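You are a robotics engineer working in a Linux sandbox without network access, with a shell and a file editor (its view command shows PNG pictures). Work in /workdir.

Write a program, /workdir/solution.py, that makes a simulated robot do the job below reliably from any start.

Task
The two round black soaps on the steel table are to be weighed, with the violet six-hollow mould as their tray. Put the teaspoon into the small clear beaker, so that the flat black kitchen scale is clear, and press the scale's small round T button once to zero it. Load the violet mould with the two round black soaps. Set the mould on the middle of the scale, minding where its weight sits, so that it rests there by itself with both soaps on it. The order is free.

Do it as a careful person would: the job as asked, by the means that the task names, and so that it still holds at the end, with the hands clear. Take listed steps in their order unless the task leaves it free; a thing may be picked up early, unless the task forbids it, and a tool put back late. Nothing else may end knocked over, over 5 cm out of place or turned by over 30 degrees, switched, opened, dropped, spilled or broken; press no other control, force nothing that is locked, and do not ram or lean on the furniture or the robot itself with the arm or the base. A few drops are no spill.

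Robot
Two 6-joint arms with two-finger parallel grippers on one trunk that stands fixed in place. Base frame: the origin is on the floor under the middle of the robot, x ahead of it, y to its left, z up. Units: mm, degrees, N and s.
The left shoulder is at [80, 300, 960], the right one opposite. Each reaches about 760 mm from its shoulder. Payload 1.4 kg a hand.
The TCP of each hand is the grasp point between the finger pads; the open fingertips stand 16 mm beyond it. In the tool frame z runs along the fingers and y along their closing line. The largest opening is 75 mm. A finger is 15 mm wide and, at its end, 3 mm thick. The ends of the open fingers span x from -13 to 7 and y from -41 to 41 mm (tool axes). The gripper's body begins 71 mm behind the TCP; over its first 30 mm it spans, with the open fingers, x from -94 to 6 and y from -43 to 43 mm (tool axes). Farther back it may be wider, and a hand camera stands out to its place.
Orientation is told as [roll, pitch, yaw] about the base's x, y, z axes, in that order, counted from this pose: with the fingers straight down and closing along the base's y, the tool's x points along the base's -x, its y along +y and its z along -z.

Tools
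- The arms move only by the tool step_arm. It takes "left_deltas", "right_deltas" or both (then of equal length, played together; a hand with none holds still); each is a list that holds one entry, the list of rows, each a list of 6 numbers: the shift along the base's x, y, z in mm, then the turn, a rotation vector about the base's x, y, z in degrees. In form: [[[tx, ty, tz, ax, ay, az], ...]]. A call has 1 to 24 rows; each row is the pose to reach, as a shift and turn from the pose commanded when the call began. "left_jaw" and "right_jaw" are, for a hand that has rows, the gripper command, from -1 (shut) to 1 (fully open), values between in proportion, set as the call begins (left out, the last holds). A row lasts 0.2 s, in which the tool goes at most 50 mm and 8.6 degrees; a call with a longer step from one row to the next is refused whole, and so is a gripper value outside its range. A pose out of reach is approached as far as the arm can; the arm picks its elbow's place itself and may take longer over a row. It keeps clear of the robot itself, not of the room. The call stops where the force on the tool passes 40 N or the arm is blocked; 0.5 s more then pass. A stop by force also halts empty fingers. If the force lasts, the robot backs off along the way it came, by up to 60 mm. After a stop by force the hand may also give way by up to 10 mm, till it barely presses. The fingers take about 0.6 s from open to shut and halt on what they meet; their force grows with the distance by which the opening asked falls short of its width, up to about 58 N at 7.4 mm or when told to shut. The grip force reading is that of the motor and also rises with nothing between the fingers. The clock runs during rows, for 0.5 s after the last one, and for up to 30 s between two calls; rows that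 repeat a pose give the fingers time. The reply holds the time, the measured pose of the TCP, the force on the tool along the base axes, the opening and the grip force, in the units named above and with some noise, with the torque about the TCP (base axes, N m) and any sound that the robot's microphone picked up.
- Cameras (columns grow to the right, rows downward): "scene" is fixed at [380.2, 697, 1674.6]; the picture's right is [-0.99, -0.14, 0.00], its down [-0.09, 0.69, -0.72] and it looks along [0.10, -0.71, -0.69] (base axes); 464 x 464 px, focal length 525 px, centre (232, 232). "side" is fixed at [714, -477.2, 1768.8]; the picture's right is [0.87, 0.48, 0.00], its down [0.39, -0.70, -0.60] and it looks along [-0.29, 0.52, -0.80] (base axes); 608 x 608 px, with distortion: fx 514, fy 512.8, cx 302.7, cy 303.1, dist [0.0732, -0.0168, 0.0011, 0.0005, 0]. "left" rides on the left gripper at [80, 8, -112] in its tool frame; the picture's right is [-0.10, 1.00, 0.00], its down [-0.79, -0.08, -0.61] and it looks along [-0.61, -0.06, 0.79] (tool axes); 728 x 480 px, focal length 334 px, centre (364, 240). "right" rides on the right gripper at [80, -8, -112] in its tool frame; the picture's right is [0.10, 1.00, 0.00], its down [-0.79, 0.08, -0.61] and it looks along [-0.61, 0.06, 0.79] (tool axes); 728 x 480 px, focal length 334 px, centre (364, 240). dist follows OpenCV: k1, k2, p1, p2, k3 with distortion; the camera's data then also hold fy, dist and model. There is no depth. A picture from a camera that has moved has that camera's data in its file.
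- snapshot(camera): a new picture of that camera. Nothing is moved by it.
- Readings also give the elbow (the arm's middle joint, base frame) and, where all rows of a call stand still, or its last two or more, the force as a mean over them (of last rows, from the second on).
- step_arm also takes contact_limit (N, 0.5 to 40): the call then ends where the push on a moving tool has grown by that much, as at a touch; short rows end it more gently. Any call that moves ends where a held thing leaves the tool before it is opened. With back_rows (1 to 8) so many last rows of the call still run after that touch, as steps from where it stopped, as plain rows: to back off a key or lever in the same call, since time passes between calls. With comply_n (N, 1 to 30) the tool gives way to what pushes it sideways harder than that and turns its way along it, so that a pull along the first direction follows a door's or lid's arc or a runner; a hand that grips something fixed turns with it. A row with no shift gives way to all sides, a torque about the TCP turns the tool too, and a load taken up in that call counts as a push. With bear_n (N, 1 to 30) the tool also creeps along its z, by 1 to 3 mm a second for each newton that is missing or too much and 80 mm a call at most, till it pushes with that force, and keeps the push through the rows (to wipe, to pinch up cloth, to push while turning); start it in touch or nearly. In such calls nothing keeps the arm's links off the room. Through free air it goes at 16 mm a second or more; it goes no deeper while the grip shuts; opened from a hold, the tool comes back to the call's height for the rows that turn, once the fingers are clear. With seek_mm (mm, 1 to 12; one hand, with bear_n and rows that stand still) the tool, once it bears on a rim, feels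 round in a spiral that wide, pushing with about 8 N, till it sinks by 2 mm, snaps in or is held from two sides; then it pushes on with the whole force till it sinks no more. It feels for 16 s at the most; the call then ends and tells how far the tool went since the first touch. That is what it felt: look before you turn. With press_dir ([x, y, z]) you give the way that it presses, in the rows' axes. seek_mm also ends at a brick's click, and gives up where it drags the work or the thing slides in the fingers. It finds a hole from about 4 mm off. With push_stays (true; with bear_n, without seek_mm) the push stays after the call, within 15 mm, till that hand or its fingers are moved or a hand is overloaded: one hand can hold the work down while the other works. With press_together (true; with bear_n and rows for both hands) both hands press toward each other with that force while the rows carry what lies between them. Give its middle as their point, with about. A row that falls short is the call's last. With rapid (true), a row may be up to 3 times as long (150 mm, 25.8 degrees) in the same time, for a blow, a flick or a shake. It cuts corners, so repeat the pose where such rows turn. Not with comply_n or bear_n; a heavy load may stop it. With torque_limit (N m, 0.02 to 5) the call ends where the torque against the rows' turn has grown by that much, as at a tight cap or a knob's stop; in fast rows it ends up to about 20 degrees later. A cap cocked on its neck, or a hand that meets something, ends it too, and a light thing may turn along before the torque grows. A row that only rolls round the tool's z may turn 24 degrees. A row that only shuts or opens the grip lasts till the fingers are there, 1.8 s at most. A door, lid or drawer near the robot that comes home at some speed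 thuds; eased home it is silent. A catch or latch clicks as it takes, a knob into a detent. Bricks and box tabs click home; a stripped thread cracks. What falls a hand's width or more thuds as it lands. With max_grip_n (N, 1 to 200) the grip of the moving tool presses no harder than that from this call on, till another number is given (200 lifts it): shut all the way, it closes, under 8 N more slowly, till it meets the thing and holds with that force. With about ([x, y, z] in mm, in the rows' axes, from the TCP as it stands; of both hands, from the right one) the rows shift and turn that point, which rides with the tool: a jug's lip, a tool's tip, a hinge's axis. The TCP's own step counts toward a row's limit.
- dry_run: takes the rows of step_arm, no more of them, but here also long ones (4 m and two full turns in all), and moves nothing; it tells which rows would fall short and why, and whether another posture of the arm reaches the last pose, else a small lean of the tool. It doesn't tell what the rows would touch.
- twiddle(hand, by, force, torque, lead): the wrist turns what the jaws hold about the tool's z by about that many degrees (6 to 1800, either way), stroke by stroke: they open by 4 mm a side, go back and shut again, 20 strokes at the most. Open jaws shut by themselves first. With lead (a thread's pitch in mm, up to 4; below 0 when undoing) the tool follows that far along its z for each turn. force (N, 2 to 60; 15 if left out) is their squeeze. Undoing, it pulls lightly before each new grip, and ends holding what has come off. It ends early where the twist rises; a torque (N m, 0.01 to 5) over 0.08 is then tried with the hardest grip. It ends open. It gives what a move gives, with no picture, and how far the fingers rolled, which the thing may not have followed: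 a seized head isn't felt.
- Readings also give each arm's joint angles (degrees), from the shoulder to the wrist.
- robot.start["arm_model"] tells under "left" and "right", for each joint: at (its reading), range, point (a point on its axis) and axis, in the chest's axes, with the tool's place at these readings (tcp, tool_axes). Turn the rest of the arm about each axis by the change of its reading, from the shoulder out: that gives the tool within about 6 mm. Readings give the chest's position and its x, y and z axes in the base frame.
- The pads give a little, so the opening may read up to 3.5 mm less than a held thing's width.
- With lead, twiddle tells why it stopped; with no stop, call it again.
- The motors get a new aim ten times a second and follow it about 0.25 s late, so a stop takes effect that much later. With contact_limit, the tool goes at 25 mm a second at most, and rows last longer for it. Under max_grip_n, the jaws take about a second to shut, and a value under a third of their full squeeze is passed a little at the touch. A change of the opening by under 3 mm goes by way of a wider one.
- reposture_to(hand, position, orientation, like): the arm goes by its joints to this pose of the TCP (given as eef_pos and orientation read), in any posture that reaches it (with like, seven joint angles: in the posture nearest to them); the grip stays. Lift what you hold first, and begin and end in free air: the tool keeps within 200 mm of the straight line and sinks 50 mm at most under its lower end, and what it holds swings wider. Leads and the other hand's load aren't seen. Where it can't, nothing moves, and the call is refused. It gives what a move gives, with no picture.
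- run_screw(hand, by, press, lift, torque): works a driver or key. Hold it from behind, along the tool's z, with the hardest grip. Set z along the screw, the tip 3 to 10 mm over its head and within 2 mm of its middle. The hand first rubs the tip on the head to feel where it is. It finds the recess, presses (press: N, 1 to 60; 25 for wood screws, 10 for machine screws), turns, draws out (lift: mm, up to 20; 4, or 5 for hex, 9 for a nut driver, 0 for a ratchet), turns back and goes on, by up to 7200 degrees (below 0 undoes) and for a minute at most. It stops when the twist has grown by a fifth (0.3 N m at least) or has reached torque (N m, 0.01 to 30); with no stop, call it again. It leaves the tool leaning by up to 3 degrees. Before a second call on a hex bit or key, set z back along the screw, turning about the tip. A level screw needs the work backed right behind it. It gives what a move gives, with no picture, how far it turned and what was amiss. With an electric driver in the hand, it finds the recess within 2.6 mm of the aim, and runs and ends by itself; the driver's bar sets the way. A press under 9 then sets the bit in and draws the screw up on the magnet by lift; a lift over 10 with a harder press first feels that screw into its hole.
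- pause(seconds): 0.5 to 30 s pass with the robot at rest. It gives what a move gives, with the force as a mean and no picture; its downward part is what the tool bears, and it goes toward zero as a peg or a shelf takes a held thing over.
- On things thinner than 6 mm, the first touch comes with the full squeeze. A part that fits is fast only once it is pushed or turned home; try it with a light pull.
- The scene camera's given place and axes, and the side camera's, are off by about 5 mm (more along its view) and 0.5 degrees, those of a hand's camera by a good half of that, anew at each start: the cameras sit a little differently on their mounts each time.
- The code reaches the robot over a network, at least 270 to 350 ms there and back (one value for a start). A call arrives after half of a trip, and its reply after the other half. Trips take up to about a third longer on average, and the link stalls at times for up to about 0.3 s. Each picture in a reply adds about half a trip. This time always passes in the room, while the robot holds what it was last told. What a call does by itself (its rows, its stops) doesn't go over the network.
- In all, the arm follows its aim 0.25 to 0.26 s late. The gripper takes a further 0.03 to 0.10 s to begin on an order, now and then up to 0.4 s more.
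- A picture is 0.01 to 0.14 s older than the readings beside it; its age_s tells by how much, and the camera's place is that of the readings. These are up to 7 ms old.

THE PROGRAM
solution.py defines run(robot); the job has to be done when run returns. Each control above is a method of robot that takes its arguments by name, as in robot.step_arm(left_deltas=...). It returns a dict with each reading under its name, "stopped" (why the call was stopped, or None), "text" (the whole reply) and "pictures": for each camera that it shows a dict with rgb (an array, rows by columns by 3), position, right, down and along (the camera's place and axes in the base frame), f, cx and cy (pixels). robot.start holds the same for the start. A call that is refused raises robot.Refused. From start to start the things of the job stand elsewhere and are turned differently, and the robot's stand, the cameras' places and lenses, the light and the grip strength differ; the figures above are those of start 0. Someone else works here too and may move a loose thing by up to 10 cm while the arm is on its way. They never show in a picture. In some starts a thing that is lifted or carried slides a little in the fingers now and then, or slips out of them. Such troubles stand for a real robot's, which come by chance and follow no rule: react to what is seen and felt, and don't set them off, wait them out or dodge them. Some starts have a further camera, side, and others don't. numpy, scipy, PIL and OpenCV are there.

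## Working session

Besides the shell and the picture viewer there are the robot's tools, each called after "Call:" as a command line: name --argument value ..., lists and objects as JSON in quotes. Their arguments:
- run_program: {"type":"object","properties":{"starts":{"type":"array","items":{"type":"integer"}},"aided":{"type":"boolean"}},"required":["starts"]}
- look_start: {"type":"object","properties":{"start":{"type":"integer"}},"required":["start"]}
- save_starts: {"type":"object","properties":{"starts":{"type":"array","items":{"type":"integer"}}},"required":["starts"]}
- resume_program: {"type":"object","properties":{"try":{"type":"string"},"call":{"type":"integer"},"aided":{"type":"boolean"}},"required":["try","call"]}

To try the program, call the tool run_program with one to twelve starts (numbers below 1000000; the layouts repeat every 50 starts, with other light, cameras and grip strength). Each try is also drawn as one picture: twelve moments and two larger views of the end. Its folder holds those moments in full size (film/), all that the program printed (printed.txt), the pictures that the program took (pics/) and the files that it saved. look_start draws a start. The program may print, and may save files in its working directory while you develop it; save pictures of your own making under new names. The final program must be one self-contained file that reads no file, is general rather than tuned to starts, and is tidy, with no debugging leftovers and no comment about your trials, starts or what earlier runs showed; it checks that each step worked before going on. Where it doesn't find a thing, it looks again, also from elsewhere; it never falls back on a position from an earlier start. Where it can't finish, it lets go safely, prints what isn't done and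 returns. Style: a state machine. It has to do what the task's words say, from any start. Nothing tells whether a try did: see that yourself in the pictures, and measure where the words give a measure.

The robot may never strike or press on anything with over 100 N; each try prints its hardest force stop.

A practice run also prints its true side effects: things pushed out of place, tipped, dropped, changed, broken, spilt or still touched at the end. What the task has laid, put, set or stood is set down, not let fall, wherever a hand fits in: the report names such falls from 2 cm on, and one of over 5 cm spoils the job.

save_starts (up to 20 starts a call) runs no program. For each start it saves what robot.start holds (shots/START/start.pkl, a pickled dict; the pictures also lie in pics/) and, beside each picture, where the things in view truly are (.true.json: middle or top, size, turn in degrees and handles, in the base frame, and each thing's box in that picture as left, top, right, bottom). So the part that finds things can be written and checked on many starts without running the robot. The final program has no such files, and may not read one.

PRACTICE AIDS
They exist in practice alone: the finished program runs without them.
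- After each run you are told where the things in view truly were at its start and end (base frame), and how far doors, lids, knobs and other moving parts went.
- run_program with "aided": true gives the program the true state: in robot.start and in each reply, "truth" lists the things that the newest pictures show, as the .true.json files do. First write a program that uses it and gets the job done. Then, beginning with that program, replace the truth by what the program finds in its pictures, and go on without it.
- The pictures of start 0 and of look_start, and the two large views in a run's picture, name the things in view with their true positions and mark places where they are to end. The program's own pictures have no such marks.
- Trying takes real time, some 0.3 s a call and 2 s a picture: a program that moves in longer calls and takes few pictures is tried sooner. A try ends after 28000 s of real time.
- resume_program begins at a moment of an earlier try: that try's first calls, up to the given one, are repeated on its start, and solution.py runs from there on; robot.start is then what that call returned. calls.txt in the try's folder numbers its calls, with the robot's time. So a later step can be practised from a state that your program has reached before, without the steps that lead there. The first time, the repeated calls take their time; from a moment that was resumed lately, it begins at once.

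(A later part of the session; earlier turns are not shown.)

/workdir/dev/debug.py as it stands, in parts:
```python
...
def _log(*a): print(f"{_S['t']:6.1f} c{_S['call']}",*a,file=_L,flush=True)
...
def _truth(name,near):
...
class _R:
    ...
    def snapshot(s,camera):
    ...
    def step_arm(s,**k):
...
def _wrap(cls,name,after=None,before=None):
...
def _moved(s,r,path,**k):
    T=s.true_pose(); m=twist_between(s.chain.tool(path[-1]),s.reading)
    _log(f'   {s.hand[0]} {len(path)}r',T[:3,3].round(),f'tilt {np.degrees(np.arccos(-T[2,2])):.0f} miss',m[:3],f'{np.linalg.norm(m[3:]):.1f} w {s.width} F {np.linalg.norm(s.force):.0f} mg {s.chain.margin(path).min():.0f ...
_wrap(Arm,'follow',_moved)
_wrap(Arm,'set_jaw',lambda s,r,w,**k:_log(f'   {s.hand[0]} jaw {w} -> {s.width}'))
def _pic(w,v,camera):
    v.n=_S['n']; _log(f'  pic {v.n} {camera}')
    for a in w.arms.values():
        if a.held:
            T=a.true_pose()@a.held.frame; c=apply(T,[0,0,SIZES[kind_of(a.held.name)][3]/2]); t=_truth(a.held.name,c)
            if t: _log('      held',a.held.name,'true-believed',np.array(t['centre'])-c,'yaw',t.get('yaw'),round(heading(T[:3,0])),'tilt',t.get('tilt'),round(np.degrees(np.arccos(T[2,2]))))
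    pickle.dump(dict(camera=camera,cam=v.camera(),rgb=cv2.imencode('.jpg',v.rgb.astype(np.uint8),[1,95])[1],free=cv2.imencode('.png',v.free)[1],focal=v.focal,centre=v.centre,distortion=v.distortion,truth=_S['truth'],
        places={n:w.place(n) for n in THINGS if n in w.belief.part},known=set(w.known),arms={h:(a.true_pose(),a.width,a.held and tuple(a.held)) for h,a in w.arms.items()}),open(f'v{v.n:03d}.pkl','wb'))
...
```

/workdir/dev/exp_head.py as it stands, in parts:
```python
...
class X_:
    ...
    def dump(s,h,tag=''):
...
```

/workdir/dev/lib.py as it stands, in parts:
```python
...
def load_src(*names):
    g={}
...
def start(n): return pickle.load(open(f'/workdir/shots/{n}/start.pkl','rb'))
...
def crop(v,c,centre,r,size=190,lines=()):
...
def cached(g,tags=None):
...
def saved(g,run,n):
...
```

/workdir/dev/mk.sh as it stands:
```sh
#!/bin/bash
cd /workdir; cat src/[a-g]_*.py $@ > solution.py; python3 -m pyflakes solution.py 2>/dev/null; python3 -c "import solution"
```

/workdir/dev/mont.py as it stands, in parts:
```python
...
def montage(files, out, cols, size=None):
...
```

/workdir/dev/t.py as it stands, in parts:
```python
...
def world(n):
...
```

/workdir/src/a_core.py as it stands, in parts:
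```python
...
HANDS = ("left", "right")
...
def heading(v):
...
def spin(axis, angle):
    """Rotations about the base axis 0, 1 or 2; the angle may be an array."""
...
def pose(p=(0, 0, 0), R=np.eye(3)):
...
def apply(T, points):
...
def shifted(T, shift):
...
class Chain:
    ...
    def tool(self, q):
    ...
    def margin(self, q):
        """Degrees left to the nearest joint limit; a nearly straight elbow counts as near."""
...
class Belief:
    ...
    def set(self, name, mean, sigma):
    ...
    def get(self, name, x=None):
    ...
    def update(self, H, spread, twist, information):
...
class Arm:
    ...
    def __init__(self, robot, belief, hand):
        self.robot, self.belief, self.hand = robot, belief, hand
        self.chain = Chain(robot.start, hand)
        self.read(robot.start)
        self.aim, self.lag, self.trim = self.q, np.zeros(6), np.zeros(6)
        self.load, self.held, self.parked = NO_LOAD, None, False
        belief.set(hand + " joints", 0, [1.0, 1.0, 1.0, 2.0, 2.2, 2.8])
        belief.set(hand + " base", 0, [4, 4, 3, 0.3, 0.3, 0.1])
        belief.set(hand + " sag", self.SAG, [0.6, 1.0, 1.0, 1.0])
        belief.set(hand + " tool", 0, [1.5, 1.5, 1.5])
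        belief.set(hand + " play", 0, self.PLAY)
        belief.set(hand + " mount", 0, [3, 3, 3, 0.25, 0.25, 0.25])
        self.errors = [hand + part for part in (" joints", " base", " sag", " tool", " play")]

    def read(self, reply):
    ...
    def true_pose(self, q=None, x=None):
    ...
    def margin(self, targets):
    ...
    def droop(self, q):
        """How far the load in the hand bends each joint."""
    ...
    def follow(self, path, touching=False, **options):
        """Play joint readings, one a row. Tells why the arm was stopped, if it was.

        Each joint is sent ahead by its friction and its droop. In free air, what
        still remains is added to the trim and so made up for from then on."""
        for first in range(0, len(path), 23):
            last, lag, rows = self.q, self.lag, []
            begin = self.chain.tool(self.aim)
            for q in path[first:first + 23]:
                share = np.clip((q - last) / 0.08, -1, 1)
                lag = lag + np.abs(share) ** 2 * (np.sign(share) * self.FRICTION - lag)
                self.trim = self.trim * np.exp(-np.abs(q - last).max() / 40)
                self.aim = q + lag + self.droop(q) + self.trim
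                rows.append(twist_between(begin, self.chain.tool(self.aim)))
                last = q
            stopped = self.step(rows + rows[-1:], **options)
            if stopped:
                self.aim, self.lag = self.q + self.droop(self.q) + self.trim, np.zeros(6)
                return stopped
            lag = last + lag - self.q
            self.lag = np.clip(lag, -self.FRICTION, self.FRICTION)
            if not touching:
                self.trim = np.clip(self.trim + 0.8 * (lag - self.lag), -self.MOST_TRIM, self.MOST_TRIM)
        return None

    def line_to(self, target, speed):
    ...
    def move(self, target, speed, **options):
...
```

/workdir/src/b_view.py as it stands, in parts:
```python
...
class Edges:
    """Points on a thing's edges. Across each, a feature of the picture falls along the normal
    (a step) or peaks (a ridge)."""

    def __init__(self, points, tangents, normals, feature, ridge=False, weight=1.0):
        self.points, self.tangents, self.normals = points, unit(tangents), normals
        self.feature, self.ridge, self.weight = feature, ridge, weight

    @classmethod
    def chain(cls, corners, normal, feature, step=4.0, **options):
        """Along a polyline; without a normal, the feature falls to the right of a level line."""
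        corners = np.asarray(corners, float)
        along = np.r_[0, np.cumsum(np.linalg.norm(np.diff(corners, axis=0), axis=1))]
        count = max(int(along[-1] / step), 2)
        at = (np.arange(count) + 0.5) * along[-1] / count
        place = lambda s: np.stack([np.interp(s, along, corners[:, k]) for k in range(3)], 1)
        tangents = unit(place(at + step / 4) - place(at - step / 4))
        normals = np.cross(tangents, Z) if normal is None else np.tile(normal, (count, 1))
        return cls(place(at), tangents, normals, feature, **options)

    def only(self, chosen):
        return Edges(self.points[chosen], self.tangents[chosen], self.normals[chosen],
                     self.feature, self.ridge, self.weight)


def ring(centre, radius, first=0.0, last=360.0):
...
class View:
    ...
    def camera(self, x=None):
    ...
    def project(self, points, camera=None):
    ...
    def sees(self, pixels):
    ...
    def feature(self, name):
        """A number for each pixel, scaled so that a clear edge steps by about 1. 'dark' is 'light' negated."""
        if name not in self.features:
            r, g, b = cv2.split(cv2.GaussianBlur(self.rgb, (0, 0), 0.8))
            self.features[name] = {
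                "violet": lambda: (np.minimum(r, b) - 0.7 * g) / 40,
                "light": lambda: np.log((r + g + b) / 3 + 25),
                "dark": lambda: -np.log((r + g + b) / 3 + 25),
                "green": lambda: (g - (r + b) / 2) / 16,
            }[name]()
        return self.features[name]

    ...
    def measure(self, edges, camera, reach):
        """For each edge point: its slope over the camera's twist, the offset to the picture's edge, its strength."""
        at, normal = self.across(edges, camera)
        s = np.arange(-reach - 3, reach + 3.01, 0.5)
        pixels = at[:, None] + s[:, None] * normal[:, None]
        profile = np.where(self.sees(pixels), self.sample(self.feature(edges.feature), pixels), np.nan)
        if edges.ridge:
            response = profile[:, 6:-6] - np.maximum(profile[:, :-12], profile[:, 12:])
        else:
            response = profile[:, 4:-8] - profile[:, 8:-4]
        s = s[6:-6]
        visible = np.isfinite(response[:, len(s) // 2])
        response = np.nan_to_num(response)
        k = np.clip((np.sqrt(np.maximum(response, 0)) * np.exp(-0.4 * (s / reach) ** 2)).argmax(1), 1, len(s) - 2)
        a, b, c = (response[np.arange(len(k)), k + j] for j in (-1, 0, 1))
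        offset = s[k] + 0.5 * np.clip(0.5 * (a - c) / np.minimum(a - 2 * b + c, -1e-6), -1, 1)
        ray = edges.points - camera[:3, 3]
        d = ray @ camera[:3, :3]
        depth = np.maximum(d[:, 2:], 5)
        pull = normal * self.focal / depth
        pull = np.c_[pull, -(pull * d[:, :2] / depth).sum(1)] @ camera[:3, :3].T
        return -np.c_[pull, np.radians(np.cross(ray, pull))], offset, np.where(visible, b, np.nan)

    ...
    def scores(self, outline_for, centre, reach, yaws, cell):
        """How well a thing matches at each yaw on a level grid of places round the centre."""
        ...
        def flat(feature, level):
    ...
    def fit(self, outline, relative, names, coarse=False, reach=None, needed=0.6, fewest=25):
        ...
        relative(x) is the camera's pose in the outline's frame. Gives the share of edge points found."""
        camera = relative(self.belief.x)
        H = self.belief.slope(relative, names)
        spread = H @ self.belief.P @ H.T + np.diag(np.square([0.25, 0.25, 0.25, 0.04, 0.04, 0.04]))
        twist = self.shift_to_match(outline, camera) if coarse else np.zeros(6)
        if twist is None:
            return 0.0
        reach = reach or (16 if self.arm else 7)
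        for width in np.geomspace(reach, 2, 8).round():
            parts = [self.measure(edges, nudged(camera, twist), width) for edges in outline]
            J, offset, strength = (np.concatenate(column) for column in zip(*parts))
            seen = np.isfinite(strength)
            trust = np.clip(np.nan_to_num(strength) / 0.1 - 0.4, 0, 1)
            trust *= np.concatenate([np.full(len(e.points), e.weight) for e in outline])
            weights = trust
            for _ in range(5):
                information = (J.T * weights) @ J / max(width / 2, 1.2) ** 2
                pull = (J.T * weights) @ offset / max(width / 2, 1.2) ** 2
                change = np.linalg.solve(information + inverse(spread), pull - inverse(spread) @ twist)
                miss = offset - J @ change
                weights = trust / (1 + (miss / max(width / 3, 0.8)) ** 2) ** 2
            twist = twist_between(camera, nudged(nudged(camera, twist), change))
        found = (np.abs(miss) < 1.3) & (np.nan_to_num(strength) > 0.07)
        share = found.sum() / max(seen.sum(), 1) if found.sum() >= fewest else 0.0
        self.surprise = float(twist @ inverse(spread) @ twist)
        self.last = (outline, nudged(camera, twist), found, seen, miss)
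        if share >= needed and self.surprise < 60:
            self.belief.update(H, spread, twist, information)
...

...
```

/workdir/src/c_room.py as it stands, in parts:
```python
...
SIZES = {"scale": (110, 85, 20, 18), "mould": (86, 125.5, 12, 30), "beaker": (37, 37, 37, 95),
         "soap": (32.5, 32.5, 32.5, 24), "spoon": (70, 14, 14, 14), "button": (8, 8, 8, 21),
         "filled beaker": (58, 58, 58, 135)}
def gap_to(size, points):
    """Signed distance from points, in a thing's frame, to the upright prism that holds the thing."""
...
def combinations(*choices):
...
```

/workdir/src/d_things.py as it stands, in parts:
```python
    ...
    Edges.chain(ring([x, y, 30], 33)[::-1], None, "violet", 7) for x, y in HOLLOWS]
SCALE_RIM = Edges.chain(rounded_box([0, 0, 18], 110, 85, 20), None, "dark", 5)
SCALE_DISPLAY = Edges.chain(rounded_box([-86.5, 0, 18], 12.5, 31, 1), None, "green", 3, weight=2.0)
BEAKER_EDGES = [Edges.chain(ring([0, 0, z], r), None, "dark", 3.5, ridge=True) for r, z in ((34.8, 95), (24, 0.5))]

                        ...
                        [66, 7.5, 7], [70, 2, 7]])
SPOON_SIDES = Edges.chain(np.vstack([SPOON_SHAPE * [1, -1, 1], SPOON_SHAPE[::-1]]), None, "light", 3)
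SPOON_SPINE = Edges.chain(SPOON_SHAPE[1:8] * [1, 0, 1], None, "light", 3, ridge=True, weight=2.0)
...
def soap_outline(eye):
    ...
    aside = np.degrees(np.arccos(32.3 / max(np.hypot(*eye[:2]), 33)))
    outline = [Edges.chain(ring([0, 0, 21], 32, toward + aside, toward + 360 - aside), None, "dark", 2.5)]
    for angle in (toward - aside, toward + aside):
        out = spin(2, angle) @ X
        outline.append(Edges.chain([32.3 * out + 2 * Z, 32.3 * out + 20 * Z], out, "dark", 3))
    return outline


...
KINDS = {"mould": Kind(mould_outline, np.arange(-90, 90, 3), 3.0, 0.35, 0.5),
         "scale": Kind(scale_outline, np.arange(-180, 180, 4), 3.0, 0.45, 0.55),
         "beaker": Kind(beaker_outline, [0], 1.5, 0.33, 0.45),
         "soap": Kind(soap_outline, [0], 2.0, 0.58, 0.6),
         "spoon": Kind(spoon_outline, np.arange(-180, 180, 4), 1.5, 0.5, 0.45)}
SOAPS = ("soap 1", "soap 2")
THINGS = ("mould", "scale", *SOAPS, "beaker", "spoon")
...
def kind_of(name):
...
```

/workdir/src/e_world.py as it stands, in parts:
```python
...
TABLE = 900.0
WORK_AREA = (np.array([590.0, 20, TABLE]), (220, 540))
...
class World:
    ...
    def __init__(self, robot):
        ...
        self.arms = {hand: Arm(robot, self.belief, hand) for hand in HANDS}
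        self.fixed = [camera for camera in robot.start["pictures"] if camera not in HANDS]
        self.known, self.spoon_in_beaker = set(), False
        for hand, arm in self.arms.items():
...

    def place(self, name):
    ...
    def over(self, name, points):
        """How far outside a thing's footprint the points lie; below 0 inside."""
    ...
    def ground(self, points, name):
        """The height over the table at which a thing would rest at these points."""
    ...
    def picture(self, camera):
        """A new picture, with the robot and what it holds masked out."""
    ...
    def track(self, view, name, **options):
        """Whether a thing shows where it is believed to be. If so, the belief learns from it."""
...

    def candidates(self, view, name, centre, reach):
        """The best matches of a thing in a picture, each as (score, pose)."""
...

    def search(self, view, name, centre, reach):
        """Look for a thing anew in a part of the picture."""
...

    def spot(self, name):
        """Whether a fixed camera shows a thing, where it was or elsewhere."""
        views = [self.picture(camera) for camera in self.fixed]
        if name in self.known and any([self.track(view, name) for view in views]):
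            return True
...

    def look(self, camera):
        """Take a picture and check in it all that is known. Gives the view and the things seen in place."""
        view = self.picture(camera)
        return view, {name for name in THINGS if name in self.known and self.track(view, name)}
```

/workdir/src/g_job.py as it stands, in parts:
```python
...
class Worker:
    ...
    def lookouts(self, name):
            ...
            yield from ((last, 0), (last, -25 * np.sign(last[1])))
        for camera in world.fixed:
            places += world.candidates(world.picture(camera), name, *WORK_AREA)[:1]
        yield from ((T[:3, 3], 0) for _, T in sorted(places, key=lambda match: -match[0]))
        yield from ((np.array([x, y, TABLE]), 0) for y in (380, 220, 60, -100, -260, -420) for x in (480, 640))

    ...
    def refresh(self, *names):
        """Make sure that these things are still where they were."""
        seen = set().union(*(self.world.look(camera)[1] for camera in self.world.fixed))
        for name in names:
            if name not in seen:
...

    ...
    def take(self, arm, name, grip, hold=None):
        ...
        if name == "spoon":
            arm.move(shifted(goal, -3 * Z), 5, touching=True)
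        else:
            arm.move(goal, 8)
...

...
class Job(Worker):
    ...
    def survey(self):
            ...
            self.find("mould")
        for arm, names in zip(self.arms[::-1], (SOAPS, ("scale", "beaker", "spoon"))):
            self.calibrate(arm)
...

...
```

View /workdir/dev/m.png

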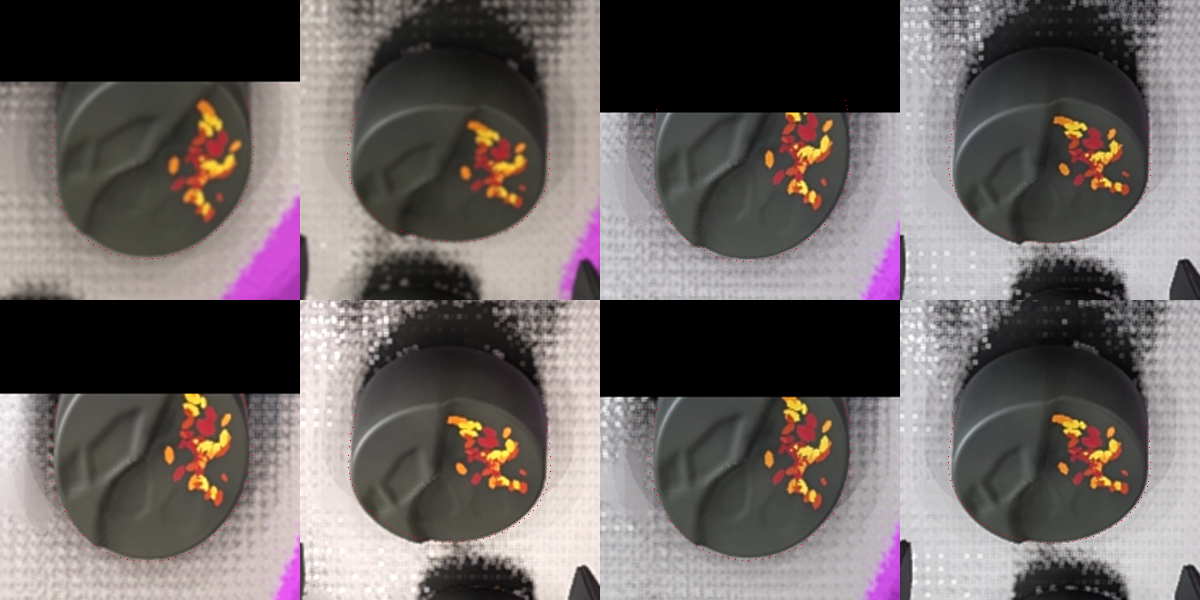

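```bash
cd /workdir; python3 - <<'E'
import re
def sub(f,*pairs):
    s=open(f).read()
    for a,b in zip(pairs[::2],pairs[1::2]):
        assert a in s,(f,a); s=s.replace(a,b)
    open(f,'w').write(s)
open('dev/ed.py','w').write('''def sub(f,*pairs):
    f='/workdir/'+f; s=open(f).read()
    for a,b in zip(pairs[::2],pairs[1::2]):
        assert a in s,(f,a); s=s.replace(a,b)
    open(f,'w').write(s)
def between(f,a,b,new):
    f='/workdir/'+f; s=open(f).read(); i=s.index(a); j=s.index(b,i+1) if b else len(s)
    open(f,'w').write(s[:i]+new+s[j:])
''')
sub('src/b_view.py',
'''    (a step) or peaks (a ridge)."""

    def __init__(self, points, tangents, normals, feature, ridge=False, weight=1.0):''','''    (a step) or peaks (a ridge). The real edge may lie off them by slack."""

    def __init__(self, points, tangents, normals, feature, ridge=False, weight=1.0, slack=0.0):''',
"self.feature, self.ridge, self.weight = feature, ridge, weight","self.feature, self.ridge, self.weight, self.slack = feature, ridge, weight, slack",
"self.feature, self.ridge, self.weight)","self.feature, self.ridge, self.weight, self.slack)",
'''                "green"''','''                "black": lambda: -np.log(np.minimum((r + g + b) / 3 + 4 * np.maximum(np.minimum(r, b) - g - 6, 0), 170) + 25),
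                "green"''',
'''        return -np.c_[pull, np.radians(np.cross(ray, pull))], offset, np.where(visible, b, np.nan)''',
'''        return (-np.c_[pull, np.radians(np.cross(ray, pull))], offset, np.where(visible, b, np.nan),
                edges.slack * self.focal[0] / depth[:, 0])''',
"J, offset, strength = (np","J, offset, strength, slack = (np",
'''                information = (J.T * weights) @ J / max(width / 2, 1.2) ** 2
                pull = (J.T * weights) @ offset / max(width / 2, 1.2) ** 2
''','''                weights = weights / (max(width / 2, 1.2) ** 2 + (2 * slack) ** 2)
                information, pull = (J.T * weights) @ J, (J.T * weights) @ offset
''',
"(miss / max(width / 3, 0.8))","(miss / np.hypot(max(width / 3, 0.8), slack))",
"found = (np.abs(miss) < 1.3) &","found = (np.abs(miss) < np.hypot(1.3, slack)) &",
"for width in np.geomspace(reach, 2, 8).round():","for width in np.geomspace(reach, 3 if self.arm else 2, 8).round():")
sub('src/d_things.py','''None, "dark", 5)''','''None, "black", 5, slack=0.4)''',
'None, "dark", 3.5, ridge=True) for','None, "dark", 3.5, ridge=True, slack=0.8)\n                for',
'None, "light", 3)','None, "light", 3, slack=0.6)',
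'toward + 360 - aside), None, "dark", 2.5)]','toward + 360 - aside), None, "black", 2.5, slack=1.2)]',
'out, "dark", 3))','out, "black", 3, slack=0.6))','ring([0, 0, 21], 32,','ring([0, 0, 21], 31.7,')
sub('src/a_core.py','''                self.trim = self.trim * np.exp(-np.abs(q - last).max() / 40)
                self.aim = q + lag + self.droop(q) + self.trim
''','''                self.trim = self.bias + (self.trim - self.bias) * np.exp(-np.abs(q - last).max() / 30)
                self.aim = q + lag + self.droop(q) + self.trim
''',
"self.aim, self.lag = self.q + self.droop(self.q) + self.trim, np.zeros(6)","self.aim, self.lag = self.q, np.zeros(6)",
"self.aim, self.lag, self.trim = self.q, np.zeros(6), np.zeros(6)","self.aim = self.q\n        self.lag, self.trim, self.bias = np.zeros((3, 6))",
'''self.MOST_TRIM, self.MOST_TRIM)
''','''self.MOST_TRIM, self.MOST_TRIM)
                self.bias = self.bias + 0.2 * (self.trim - self.bias)
''')
sub('src/g_job.py','''        for arm, names in zip(self.arms[::-1], (SOAPS, ("scale", "beaker", "spoon"))):''','''        for arm, names in zip(self.arms, (("scale", "beaker", "spoon"), SOAPS)):''',
'''        for camera in world.fixed:
            places += world.candidates(world.picture(camera), name, *WORK_AREA)[:1]
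''','''        for view in world.overview(fresh=name in world.belief.part):
            places += world.candidates(view, name, *WORK_AREA)[:1]
''',
'''        seen = set().union(*(self.world.look(camera)[1] for camera in self.world.fixed))
''','''        seen = set().union(*(self.world.check(view) for view in self.world.overview()))
''',
'''            arm.move(shifted(goal, -3 * Z), 5, touching=True)
''','''            for depth in (2, 6):
                arm.move(shifted(goal, -depth * Z), 5, touching=True)
''')
sub('src/e_world.py','''        self.fixed = [camera for camera in robot.start["pictures"] if camera not in HANDS]
''','''        self.fixed = {camera: None for camera in robot.start["pictures"] if camera not in HANDS}
''','''        views = [self.picture(camera) for camera in self.fixed]
''','''        views = self.overview()
''','''    def spot(self''','''    def overview(self, fresh=True):
        """The pictures of the fixed cameras."""
        if fresh:
            self.fixed = {camera: self.picture(camera) for camera in self.fixed}
        return list(self.fixed.values())

    def spot(self''','''    def look(self, camera):
        """Take a picture and check in it all that is known. Gives the view and the things seen in place."""
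        view = self.picture(camera)
        return view, {name for name in THINGS if name in self.known and self.track(view, name)}
''','''    def check(self, view):
        """The known things that a picture shows in their places."""
        return {name for name in THINGS if name in self.known and self.track(view, name)}

    def look(self, camera):
        view = self.picture(camera)
        return view, self.check(view)
''')
E
cd dev; python3 t.py >/dev/null 2>&1; cat > t3.py <<'E'
from lib import *; import time
g=load_src('a_core.py','b_view.py','c_room.py','d_things.py'); globals().update(g)
TAGS={'scale':('scene fixed','left first','left scale'),'soap':('scene fixed','side fixed','right first','left first')}
for kind in sys.argv[1:]:
  print('==',kind); K=KINDS[kind]; res={}
  for n,tag,v,c,T in cached(g,TAGS[kind]):
    tr=[np.r_[t['centre'][:2],900] for t in T[kind]]
    ce,re=np.array([590,0,900.]),(210,520)
    G,S=v.scores(K.outline,ce,re,K.yaws,K.cell); B=S.max(0)
    if kind in('soap',): B[gap_to(SIZES['scale'],(G-T['scale'][0]['centre'])*[1,1,0]-[0,0,50])<15]=-9
    d=np.min([np.linalg.norm(G-t,axis=-1) for t in tr],0); near=d<8
    k=np.where(near,B,-9).argmax(); far=np.where(d>20,B,-9); kf=far.argmax()
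    res.setdefault(tag,[]).append(f'{n}:{B.flat[k]:.2f}/{far.max():.2f}'+(f'!!{(G.reshape(-1,3)[kf]-T["scale"][0]["centre"])[:2].round()}' if far.max()>B.flat[k] else ''))
  for k,v in res.items(): print(k,' '.join(v))
E
python3 t3.py soap >/tmp/a.txt & python3 t3.py scale; wait; cat /tmp/a.txt
```

```text
== scale
scene fixed 1:0.73/0.56 11:0.61/0.53 14:0.56/0.60!![-112. -309.] 18:0.75/0.58 21:0.75/0.62 23:0.77/0.57 26:0.73/0.53 29:0.75/0.60 35:0.77/0.58 4:0.37/0.57!![ -64. -319.] 44:0.59/0.50 8:0.73/0.56
left first 1:0.46/0.58!![ -49. -393.] 11:0.54/0.56!![ -61. -318.] 14:0.62/0.57 18:0.41/0.53!![  38. -233.] 21:0.38/0.57!![ -64. -323.] 23:0.61/0.55 26:0.63/0.52 29:0.46/0.54!![-44. -77.] 35:0.51/0.57!![ -47. -393.] 4:0.57/0.52 44:0.69/0.55 8:0.62/0.54
left scale 1:0.73/0.52 11:0.67/0.51 14:0.71/0.53 18:0.64/0.51 21:0.71/0.50 23:0.68/0.51 26:0.64/0.49 29:0.71/0.48 35:0.65/0.56 4:0.70/0.53 44:0.62/0.50 8:0.64/0.48
== soap
scene fixed 1:0.65/0.49 11:0.64/0.45 14:0.72/0.46 18:0.64/0.62 21:0.65/0.56 23:0.69/0.55 26:0.76/0.57 29:0.74/0.51 35:0.77/0.47 4:0.71/0.54 44:0.51/0.50 8:0.74/0.66
side fixed 1:0.69/0.48 11:0.72/0.53 14:0.70/0.51 18:0.72/0.59 21:0.81/0.58 23:0.52/0.52!![-106. -458.] 26:0.69/0.50 29:0.77/0.46 35:0.75/0.49 4:0.71/0.47 44:0.59/0.54 8:0.75/0.52
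left first 1:0.69/0.48 11:0.68/0.49 14:0.66/0.47 18:0.53/0.46 21:0.57/0.45 23:0.60/0.44 26:0.52/0.39 29:0.29/0.32!![ -94. -408.] 35:0.66/0.47 4:0.57/0.43 44:0.62/0.45 8:0.36/0.35
right first 1:0.50/0.45 11:0.46/0.41 14:0.48/0.45 18:0.47/0.41 21:0.48/0.40 23:0.43/0.44!![ -14. -428.] 26:0.34/0.44!![ -16. -418.] 29:0.49/0.37 35:0.48/0.42 4:0.44/0.43 44:0.49/0.46 8:0.42/0.41
```

```bash
cd /workdir/dev; python3 - <<'E'
from ed import *
sub('src/b_view.py','"green": lambda: (g - (r + b) / 2) / 16','"green": lambda: np.maximum(g - (r + b) / 2, -12) / 16')
between('src/e_world.py','    def candidates','    def search','''    def allowed(self, name, points, height):
        """Whether a thing can stand at these points, this high over the table."""
        free = np.abs(self.ground(points, name) - height) < 3
        for other in self.known - {name, "spoon"}:
            if -3 < height - self.belief.get(other)[2] < SIZES[kind_of(other)][3] - 3:
                free &= self.over(other, points) > min(SIZES[kind_of(name)][:2]) - 14
        return free

    def candidates(self, view, name, centre, reach):
        """The best matches of a thing in a picture, each as (score, pose).

        The area is searched in tiles, over each of which the line of sight changes little."""
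        kind, found = KINDS[kind_of(name)], []
        tiles = np.ceil(np.multiply(reach, 3.5) / np.linalg.norm(view.camera()[:3, 3] - centre)).astype(int)
        half = np.divide(reach, tiles)
        sample = np.stack(combinations(*np.linspace(-half, half, 12).T, [0]), 1)
        for index in np.ndindex(*tiles):
            middle = np.r_[centre[:2] + (2 * np.array(index) + 1 - tiles) * half, TABLE]
            for height in np.unique(self.ground(middle + sample, name).round()):
                grid, scores = view.scores(kind.outline, middle + height * Z, half + 4, kind.yaws, kind.cell)
                best = np.where(self.allowed(name, grid, height), scores.max(0), -1)
                i, j = np.unravel_index(best.argmax(), best.shape)
                found.append((best[i, j], pose(grid[i, j], spin(2, kind.yaws[scores[:, i, j].argmax()]))))
        return sorted(found, key=lambda match: -match[0])

''')
sub('dev/debug.py',"""mg {s.chain.margin(path).min():.0f}',""","""mg {s.chain.margin(path).min():.0f} tz {(s.chain.tool(s.q+s.trim)-s.reading)[2,3]:.0f}',""",
"""_wrap(Arm,'follow',_moved)""","""_wrap(Arm,'follow',_moved)
def _spy(s,r,*a,**k):
    if s.held and 'truth' in s.robot.start:
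        s.robot.snapshot(camera='side'); T=s.true_pose()@s.held.frame; c=apply(T,[0,0,SIZES[kind_of(s.held.name)][3]/2]); t=_truth(s.held.name,c)
        if t: _log('      held',s.held.name,'in hand off',(np.array(t['centre'])-c)@T[:3,:3],'yaw',t.get('yaw'),round(heading(T[:3,0])),'tilt',t.get('tilt'),round(np.degrees(np.arccos(T[2,2]))),'w',s.width)
_wrap(Arm,'step',_spy)""")
between('dev/debug.py',"    for a in w.arms.values():\n        if a.held:","    pickle.dump(dict(camera","")
E
cat > lg.sh <<'E'
#!/bin/bash
# lg.sh run [from-pattern] [lines]: compact log
f=$(ls -d /workdir/runs/$1*/ | head -1)log.txt
awk -v p="${2:-.}" '$0~p{f=1} f' $f | sed -E 's/^ *([0-9]+)\.[0-9] c[0-9]+ +/\1 /; s/\. +/ /g; s/\[ +/[/g; s/ +/ /g' | awk '/ (ok|NO) /{ $1=""; printf " |%s",$0; next} {printf "\n%s",$0}' | sed -E 's/ [0-9]+\/([0-9]+)=0?/ n\1 /g; s/ err//g' | head -${3:-80} | cut -c1-260
E
chmod +x lg.sh; ./mk.sh dev/debug.py
```

```text
(no output)
```

Call:
run_program --starts '[0]' --aided true

```text
start 0: the program ran to its end; ended at 513 s after 218 calls; force stops 0; side effects: none; picture: runs/014_start0/film.png
truly, at the start (base frame, mm): teaspoon middle [582.0, 136.0, 925.0], turned 50.0 degrees; lab beaker middle [575.0, 327.0, 947.0], turned -67.0 degrees; kitchen scale tare button middle [484.0, 95.0, 919.0], slid to -0.0 (shut 0.0, open 2.0); round charcoal soap middle [480.0, -280.0, 912.0], turned -90.0 degrees; left violet soap mould middle [520.0, -80.0, 915.0], turned 0.0 degrees; round charcoal soap middle [600.0, -280.0, 912.0], turned -90.0 degrees; kitchen scale pan top [588.0, 150.0, 918.0], turned -90.0 degrees; kitchen scale middle [570.0, 150.0, 909.0], turned -90.0 degrees
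truly, at the end (base frame, mm): teaspoon middle [587.0, 321.0, 966.0], turned 155.0 degrees; lab beaker middle [577.0, 325.0, 947.0], turned -68.0 degrees; kitchen scale tare button middle [484.0, 95.0, 919.0], slid to -0.0 (shut 0.0, open 2.0); round charcoal soap middle [480.0, -280.0, 912.0], turned -90.0 degrees; left violet soap mould middle [520.0, -80.0, 915.0], turned 0.0 degrees; round charcoal soap middle [600.0, -280.0, 912.0], turned -90.0 degrees; kitchen scale pan top [588.0, 150.0, 918.0], turned -90.0 degrees; kitchen scale middle [570.0, 150.0, 909.0], turned -90.0 degrees; jug of lye solution middle [840.0, 350.0, 972.0], turned 110.0 degrees
truly, parts that move: kitchen scale tare button slides from 0 (shut) to 2 (open) mm: -0 at the start, -0 to -0 on the way, -0 at the end
insert_spoon: the left arm was stopped: stopped in row 22 (left hand): the held thing left the tool; the commanded pose is now the measured one
recover: the spoon is not to be seen
clear_scale: the spoon is not where it was
recover: the spoon is not to be seen
clear_scale: the spoon is not where it was
recover: the spoon is not to be seen
clear_scale: the spoon is not where it was
recover: the spoon is not to be seen
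clear_scale: the spoon is not where it was
not done
```

```bash
cd /workdir/dev; ./lg.sh 014 . 62
```

```text
0 ===== rise 
1 l 5r [306 297 1025.] tilt 12 miss [-1.2 -2.5 0.4] 0.2 w 75.0 F 2 mg 13 tz 0 
4 r 5r [307 -300 1026.] tilt 12 miss [0.7 -1.1 0.5] 0.3 w 75.0 F 2 mg 13 tz 1 
4 ===== survey 
5 l 2r [290 339 1060.] tilt 12 miss [-0.4 -1.5 0.4] 0.2 w 75.0 F 3 mg 5 tz 0 
7 r 2r [290 -341 1062.] tilt 12 miss [-0.2 -0.8 2.3] 0.3 w 75.0 F 2 mg 5 tz 1 
7 pic 1 scene
7 pic 2 side
7 cand mould [(0.85, [521.0, -82.0, 900.0]), (0.37, [518.0, 74.0, 900.0])] | ok mould n311 1.00 s0 [1.8 -2.7] -0
7 -- calibrate left
11 l 11r [437 50 1060.] tilt 30 miss [0.6 -0.6 1.4] 0.2 w 75.0 F 3 mg 6 tz 1 
11 pic 3 left
11 pic 4 scene
11 pic 5 side | ok mould n202 .99 s0 [1.6 -2.4] -0 | ok mould n311 .91 s1 [3.3 -1.5] 0 | ok mould n285 1.00 s2 [0 -1.] 0
11 -- find scale
11 cand scale [(0.77, [572.0, 152.0, 900.0]), (0.41, [662.0, -523.0, 900.0])]
11 cand scale [(0.48, [572.0, 149.0, 900.0]), (0.37, [566.0, -322.0, 900.0])]
16 l 4r [494 178 1050.] tilt 26 miss [1.1 3.5 1.1] 0.7 w 75.0 F 3 mg 13 tz -1 
16 pic 6 left | ok mould n240 1.00 s5 [-2.2 -0.1] 0
16 cand scale [(0.64, [569.0, 152.0, 900.0]), (0.29, [399.0, 155.0, 900.0]), (0.29, [536.0, 205.0, 900.0])] | ok scale n157 .89 s7 [-0.7 0.6] 0
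16 -- find beaker
16 cand beaker [(0.53, [574.0, 326.0, 900.0]), (0.06, [400.0, -90.0, 900.0])]
16 cand beaker [(0.67, [574.0, 324.0, 900.0]), (0.23, [694.0, -337.0, 900.0])]
20 l 5r [492 322 1087.] tilt 25 miss [0.6 1.5 0.3] 0.3 w 75.0 F 7 mg 6 tz -1 
20 pic 7 left | ok mould n26 1.00 s1 [-2.6 0.5] 0 | ok scale n92 .93 s3 [-0.9 0.6] 0
20 cand beaker [(0.82, [574.0, 327.0, 900.0]), (0.82, [574.0, 327.0, 900.0]), (0.82, [574.0, 326.0, 900.0])] | ok beaker n105 .88 s0 [-1.1 -0 ]
20 -- find spoon
24 l 8r [494 173 1053.] tilt 26 miss [4.2 -0.4 7.5] 1.4 w 75.0 F 5 mg 1 tz -6 
24 pic 8 left | ok mould n239 1.00 s1 [-2.1 0.5] 0 | ok scale n152 .88 s2 [-0.8 0.4] 0 | ok beaker n80 .69 s0 [-1 -0.1]
24 cand spoon [(0.76, [584.0, 137.0, 917.0]), (0.5, [536.0, 93.0, 917.0]), (0.43, [489.0, 69.0, 917.0])] | ok spoon n100 .78 s0 [2.5 1.2] -1
24 -- calibrate right
29 l 9r [289 340 1058.] tilt 12 miss [-1.3 -0.3 -2 ] 0.3 w 75.0 F 4 mg 5 tz -1 
32 r 8r [433 -152 1068.] tilt 25 miss [-1 4.1 0.9] 0.5 w 75.0 F 6 mg 6 tz 1 
32 pic 9 right
32 pic 10 scene
32 pic 11 side | ok mould n311 1.00 s0 [-2.1 0.4] 0 | ok mould n304 .92 s0 [-2 0.3] 0 | ok mould n291 .96 s1 [-1.4 0.1] 0
32 -- find soap 1
32 cand soap 1 [(0.68, [598.0, -280.0, 900.0]), (0.58, [644.0, 114.0, 917.0]), (0.52, [366.0, 28.0, 900.0])]
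32 cand soap 1 [(0.55, [654.0, 186.0, 917.0]), (0.52, [776.0, 430.0, 900.0]), (0.45, [534.0, -260.0, 900.0])]
37 r 6r [514 -285 1052.] tilt 25 miss [-1.2 -2.2 -0.2] 0.2 w 75.0 F 12 mg 6 tz 2 
37 pic 12 right | ok mould n165 .93 s1 [-2.1 -0.1] 0 | NO scale n19 .89 s2 [-0.7 -0.2] 0
37 cand soap 1 [(0.79, [597.0, -281.0, 900.0]), (0.77, [597.0, -281.0, 900.0]), (0.67, [595.0, -279.0, 900.0])] | ok soap 1 n55 .91 s0 [-1.9 -0.5]
37 -- find soap 2
37 cand soap 2 [(0.58, [644.0, 114.0, 917.0]), (0.53, [480.0, -280.0, 900.0]), (0.52, [366.0, 28.0, 900.0])]
37 cand soap 2 [(0.55, [654.0, 186.0, 917.0]), (0.52, [774.0, 428.0, 900.0]), (0.44, [480.0, -276.0, 900.0])]
42 r 7r [294 -338 1057.] tilt 12 miss [4.1 2.3 -2.7] 0.2 w 75.0 F 3 mg 5 tz 2 
45 l 12r [542 147 1048.] tilt 34 miss [-0.8 1.2 -4.7] 0.8 w 75.0 F 8 mg 1 tz -1 
45 pic 13 left | ok mould n162 .99 s2 [-2.1 -0.1] 0 | ok scale n83 .90 s0 [-0.7 -0.2] 0 | NO soap 1 n30 .70 s1 [-1.9 -0.5] | ok spoon n100 .74 s0 [2.7 1 ] -1
45 cand soap 2 [(0.63, [620.0, 201.0, 917.0]), (0.55, [618.0, 110.0, 917.0]), (0.29, [553.0, 166.0, 917.0])] | NO soap 2 n56 .45 s0 [20 481.3]
48 l 2r [553 208 1049.] tilt 35 miss [2.6 2 -3.2] 0.5 w 75.0 F 6 mg 13 tz 1 
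48 pic 14 left | ok mould n80 1.00 s2 [-2.3 -0.1] 0 | ok scale n87 1.00 s2 [-1 -0.2] 0 | ok beaker n47 .66 s0 [-1.4 -0.6] | ok spoon n100 .80 s0 [2.1 0.8] -1
48 cand soap 2 [(0.66, [618.0, 206.0, 917.0]), (0.57, [618.0, 115.0, 917.0]), (0.34, [571.0, 206.0, 917.0])] | NO soap 2 n56 .50 s0 [18 486.]
51 l 7r [411 368 1057.] tilt 19 miss [0.4 1 -1.3] 0.7 w 75.0 F 5 mg 6 tz -0 
51 pic 15 left | ok scale n105 .99 s3 [-0.7 -0.2] 0 | ok beaker n75 .87 s0 [-1.2 -0.5] | ok spoon n100 .74 s0 [2.2 0.8] -1
51 cand soap 2 [(0.3, [579.0, 225.0, 917.0]), (0.29, [377.0, 285.0, 900.0]), (0.25, [647.0, 485.0, 900.0])]
54 l 3r [520 364 1071.] tilt 30 miss [3.4 1.5 1 ] 0.4 w 75.0 F 7 mg 12 tz -3 
54 pic 16 left | ok scale n40 .93 s4 [-0.8 -0.4] 0 | ok beaker n105 .84 s3 [-1.3 -0.9] | ok spoon n58 .66 s1 [2.2 0.5] -1
54 cand soap 2 [(0.51, [621.0, 217.0, 917.0]), (0.35, [667.0, 533.0, 900.0]), (0.28, [605.0, 265.0, 900.0])]
57 l 5r [407 233 1054.] tilt 19 miss [-3.4 0.9 -4.5] 0.8 w 75.0 F 5 mg 14 tz 0 
57 pic 17 left | ok mould n239 .97 s1 [-2 -0.3] 0 | ok scale n113 .86 s2 [-0.5 -0.6] 0 | ok soap 1 n52 .71 s1 [-2.1 -0.9] | ok beaker n62 .95 s0 [-1.2 -0.9] | ok spoon n77 .81 s0 [2.2 0.5] -1
57 cand soap 2 [(0.68, [611.0, 208.0, 917.0]), (0.37, [611.0, 115.0, 917.0]), (0.35, [438.0, 135.0, 900.0])] | ok soap 2 n54 .72 s0 [13 486.8]
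```

```bash
cd /workdir/dev; ./lg.sh 014 clear_scale 32
```

```text
57 ===== clear_scale 
57 -- take left spoon
65 l 18r [554 105 983.] tilt 22 miss [0.7 0.8 -1.5] 0.4 w 22.1 F 6 mg 9 tz -0 
65 pic 18 left | ok mould n40 1.00 s1 [-1.9 -0.4] 0 | ok scale n140 .80 s12 [-0.7 -0.3] 0 | ok spoon n72 .68 s2 [1.5 0.8] -1
68 l 2r [552 106 941.] tilt 22 miss [-1.3 0.9 -4.1] 0.5 w 22.1 F 12 mg 12 tz -0 
69 l 1r [552 106 941.] tilt 22 miss [-1.5 1.3 -4.4] 0.7 w 22.1 F 1 mg 14 tz 2 
70 l 1r [554 104 948.] tilt 23 miss [0.7 -0.4 3.2] 0.5 w 22.1 F 5 mg 14 tz 2 
71 l 1r [552 105 949.] tilt 22 miss [-0.9 0.3 4.2] 0.2 w 22.1 F 5 mg 14 tz 1 
71 pic 19 left | ok mould n30 1.00 s1 [-1.7 -0.3] 0 | ok scale n126 .72 s6 [-0.9 -0.3] 0 | ok spoon n78 .72 s0 [1.3 0.9] -1
73 l 1r [553 104 943.] tilt 22 miss [-0.4 -0.8 -2.8] 0.3 w 22.1 F 2 mg 14 tz 1 
75 l 1r [552 106 944.] tilt 22 miss [-0.6 1.3 -1.5] 0.4 w 22.1 F 4 mg 14 tz 3 
76 l 1r [555 103 948.] tilt 23 miss [1.8 -1.4 2.3] 0.7 w 22.1 F 5 mg 14 tz 3 
77 l 1r [550 106 945.] tilt 22 miss [-2.6 0.9 -0.1] 0.7 w 22.1 F 7 mg 14 tz 2 
79 l 3r [553 106 938.] tilt 23 miss [-0 1.2 4.5] 0.4 w 22.1 F 7 mg 15 tz 2 T
80 l 2r [553 105 938.] tilt 23 miss [-0.3 0.8 8.3] 0.4 w 22.1 F 6 mg 16 tz 2 T
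83 l jaw 0 -> 7.1
85 held spoon in hand off [-2.8 -2.5 -1.8] yaw 51.0 50 tilt 0 1 w 7.1
85 l 3r [554 105 963.] tilt 23 miss [-0.7 1.2 1.2] 0.3 w 7.1 F 12 mg 13 tz 1 
85 ===== insert_spoon 
91 held spoon in hand off [-2.9 2.7 -5.2] yaw 122.0 121 tilt 44 47 w 7.0
97 !! stopped in row 22 (left hand): the held thing left the tool; the commanded pose is now the measured one ['heard: thud']
97 held spoon in hand off [137.8 13.8 -9.2] yaw 155.0 -178 tilt 92 89 w 0.0
97 l 44r [569 316 1148.] tilt 69 miss [1 -2.4 13.5] 1.4 w 0.0 F 3 mg 1 tz 0 
97 ===== recover the left arm was stopped: stopped in row 22 (left hand): the held thing left the tool; the commanded pose is now the measured one
100 l jaw 30 -> 30.3
100 -- find spoon
104 l 14r [503 161 1047.] tilt 24 miss [-0.8 -0.4 -16.4] 2.2 w 74.7 F 2 mg 1 tz -10 
104 pic 23 left | ok mould n240 1.00 s1 [-1.7 -0.3] 0 | ok scale n129 .87 s2 [-0.8 -0.4] 0 | ok soap 1 n53 .68 s0 [-2.3 -1 ] | NO soap 2 n53 .21 s1 [12.8 486.9] | NO beaker n55 .29 s0 [-3.4 1.3] | NO spoon n83 .00 s0 [-3.7 -184.1] -106
104 cand spoon [(0.41, [494.0, 67.0, 917.0]), (0.38, [497.0, 55.0, 900.0]), (0.38, [526.0, 67.0, 917.0])]
109 l 5r [516 207 1030.] tilt 27 miss [-3.1 0.9 -26.3] 3.0 w 74.7 F 2 mg 9 tz -2 
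109 pic 24 left | ok mould n192 .76 s3 [-1.7 -0.3] 0 | ok scale n131 .87 s3 [-0.8 -0.4] 0 | NO soap 2 n56 .07 s0 [12.7 486.9] | NO beaker n22 .64 s0 [-3.6 1.2]
```

```bash
cd /workdir/runs/014_start0; sed -n 1,3p calls.txt | cut -c1-300; grep -n "" calls.txt | sed -n 34,48p | cut -c1-260; grep -n "stopped in" log.txt | cut -c1-60; ls pics | sed -n 40,50p
```

```text
1 1.9 s step_arm
2 4.0 s step_arm
3 5.5 s step_arm
34:34 57.4 s snapshot
35:35 65.7 s step_arm
36:36 66.1 s snapshot
37:37 68.0 s step_arm
38:38 69.3 s step_arm
39:39 70.6 s step_arm
40:40 71.9 s step_arm
41:41 72.2 s snapshot
42:42 73.8 s step_arm
43:43 75.2 s step_arm
44:44 76.5 s step_arm
45:45 77.8 s step_arm
46:46 79.5 s step_arm
47:47 80.9 s step_arm
48:48 83.4 s step_arm
130:  97.3 c53    !! stopped in row 22 (left hand): the held
133:  97.3 c54 ===== recover the left arm was stopped: stopp
038_left.png
040_left.json
040_left.png
043_left.json
043_left.png
049_left.json
049_left.png
060_side.json
060_side.png
063_side.json
063_side.png
```

```bash
cd /workdir; cat > solution.py <<'E'
import numpy as np
def run(robot):
    def p(t,r): print(t,r['t'],r['left_eef_pos'],r['left_orientation'],r['left_joint angles'],r['left_force'],r['left_gripper_width'],r['stopped']); return r
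    r=p('start',robot.start); print(r['text'][:600])
    r=p('zero',robot.step_arm(left_deltas=[[[0]*6]*3]))
    r=p('dn',robot.step_arm(left_deltas=[[[-20,0,-15,0,0,0]]*3]))
    r=p('up',robot.step_arm(left_deltas=[[[0,0,15,0,0,0]]*3]))
    r=p('rep',robot.reposture_to(hand='left',position=r['left_eef_pos'],orientation=r['left_orientation'],like=r['left_joint angles']))
    r=p('dn',robot.step_arm(left_deltas=[[[-20,0,-15,0,0,0]]*3]))
    r=p('up',robot.step_arm(left_deltas=[[[0,0,15,0,0,0]]*3]))
E
```

```text
(no output)
```

Call:
resume_program --try "014_start0" --call 53

```text
start 0: the program ran to its end; ended at 104 s after 6 calls; force stops 0; side effects: teaspoon is still touched; picture: runs/015_start0/film.png
truly, at the start (base frame, mm): teaspoon middle [582.0, 136.0, 925.0], turned 50.0 degrees; lab beaker middle [575.0, 327.0, 947.0], turned -67.0 degrees; kitchen scale tare button middle [484.0, 95.0, 919.0], slid to -0.0 (shut 0.0, open 2.0); round charcoal soap middle [480.0, -280.0, 912.0], turned -90.0 degrees; left violet soap mould middle [520.0, -80.0, 915.0], turned 0.0 degrees; round charcoal soap middle [600.0, -280.0, 912.0], turned -90.0 degrees; kitchen scale pan top [588.0, 150.0, 918.0], turned -90.0 degrees; kitchen scale middle [570.0, 150.0, 909.0], turned -90.0 degrees
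truly, at the end (base frame, mm): teaspoon middle [540.0, 328.0, 1094.0], turned -38.0 degrees; lab beaker middle [575.0, 327.0, 947.0], turned -67.0 degrees; kitchen scale tare button middle [484.0, 95.0, 919.0], slid to -0.0 (shut 0.0, open 2.0); round charcoal soap middle [480.0, -280.0, 912.0], turned -90.0 degrees; left violet soap mould middle [520.0, -80.0, 915.0], turned 0.0 degrees; round charcoal soap middle [600.0, -280.0, 912.0], turned -90.0 degrees; kitchen scale pan top [588.0, 150.0, 918.0], turned -90.0 degrees; kitchen scale middle [570.0, 150.0, 909.0], turned -90.0 degrees; jug of lye solution middle [840.0, 350.0, 972.0], turned 110.0 degrees; splash goggles middle [766.0, 541.0, 919.0], turned -87.0 degrees
truly, parts that move: kitchen scale tare button slides from 0 (shut) to 2 (open) mm: -0 at the start, -0 to -0 on the way, -0 at the end
start 95.6 [569.9, 314.3, 1138.2] [-7.3, -70.9, 62.2] [13.4, 29.0, 0.0, 53.3, 50.1, 151.2, 41.1] [9.6, -4.6, 4.8] 7.2 None
t: 95.6
left_eef_pos: [569.9, 314.3, 1138.2]
left_orientation: [-7.3, -70.9, 62.2]
left_force: [9.6, -4.6, 4.8]
left_ft_torque: [0.04, 0.08, 0.0]
left_gripper_width: 7.2
left_grasp_force: 35.3
left_joint angles: [13.4, 29.0, 0.0, 53.3, 50.1, 151.2, 41.1]
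left_elbow: [204.8, 265.5, 1191.3]
right_eef_pos: [296.2, -339.9, 1055.5]
right_orientation: [0.2, -12.1, -8.4]
right_force: [2.7, -0.1, 0.9]
right_ft_torque: [0.01, -0.02, 0.0]
right_gripper_width: 75.0
right_grasp_force: 0.0
right_joint angles: [-9.8, -6.1, 0.0, 92.0, 82.0, 89.5, -1.3]
right_elbow: [53.4, -296.8, 1222.5]
left joints allow a 
zero 97.0 [569.9, 314.3, 1137.7] [-7.0, -70.9, 62.0] [13.4, 29.0, 0.0, 53.3, 50.1, 151.2, 41.1] [6.2, -3.6, 3.4] 7.2 None
dn 98.5 [551.6, 315.9, 1120.9] [-6.0, -70.6, 61.2] [13.7, 22.9, 0.0, 65.9, 44.7, 151.4, 42.0] [6.1, -2.0, 1.9] 7.2 None
up 100.0 [549.3, 316.6, 1144.0] [-10.5, -71.0, 65.4] [13.7, 22.9, 0.0, 61.1, 48.1, 151.4, 42.0] [-4.0, 2.9, -3.1] 7.2 None
rep 101.1 [549.3, 316.9, 1144.3] [-10.6, -70.9, 65.5] [13.6, 22.9, 0.0, 61.0, 48.1, 151.4, 42.0] [0.1, 0.6, 1.0] 7.2 None
dn 102.6 [530.5, 316.1, 1122.3] [-6.6, -70.4, 61.5] [14.3, 17.8, 0.0, 72.3, 44.2, 151.4, 42.9] [4.3, -0.7, 2.4] 7.2 None
up 104.1 [528.8, 317.1, 1142.2] [-10.1, -70.6, 64.8] [14.2, 17.8, 0.0, 68.2, 47.1, 151.4, 42.9] [-3.2, 1.0, -3.0] 7.2 None
```

```bash
cd /workdir/dev; cat > t2.py <<'E'
from lib import *; from mont import montage
g=load_src('a_core.py','b_view.py','c_room.py','d_things.py'); globals().update(g)
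ims=[]
for run in('013_start0','014_start0'):
  k=0
  for f in sorted(glob.glob(f'/workdir/runs/{run}/v*.pkl')):
    n=int(f[-7:-4]); v,d=saved(g,run,n); t=d['truth'].get('teaspoon')
    if t and t[0]['centre'][2]>940:
        B=d['places']['beaker'][:3,3]
        if v.sees(v.project(B+np.array([[0,0,10],[0,0,130]]))).all() and k<6: ims.append(crop(v,v.camera(),B+[0,0,65],85,220)); k+=1
montage(ims,'m.png',6)
E
python3 t2.py
```

```text
(no output)
```

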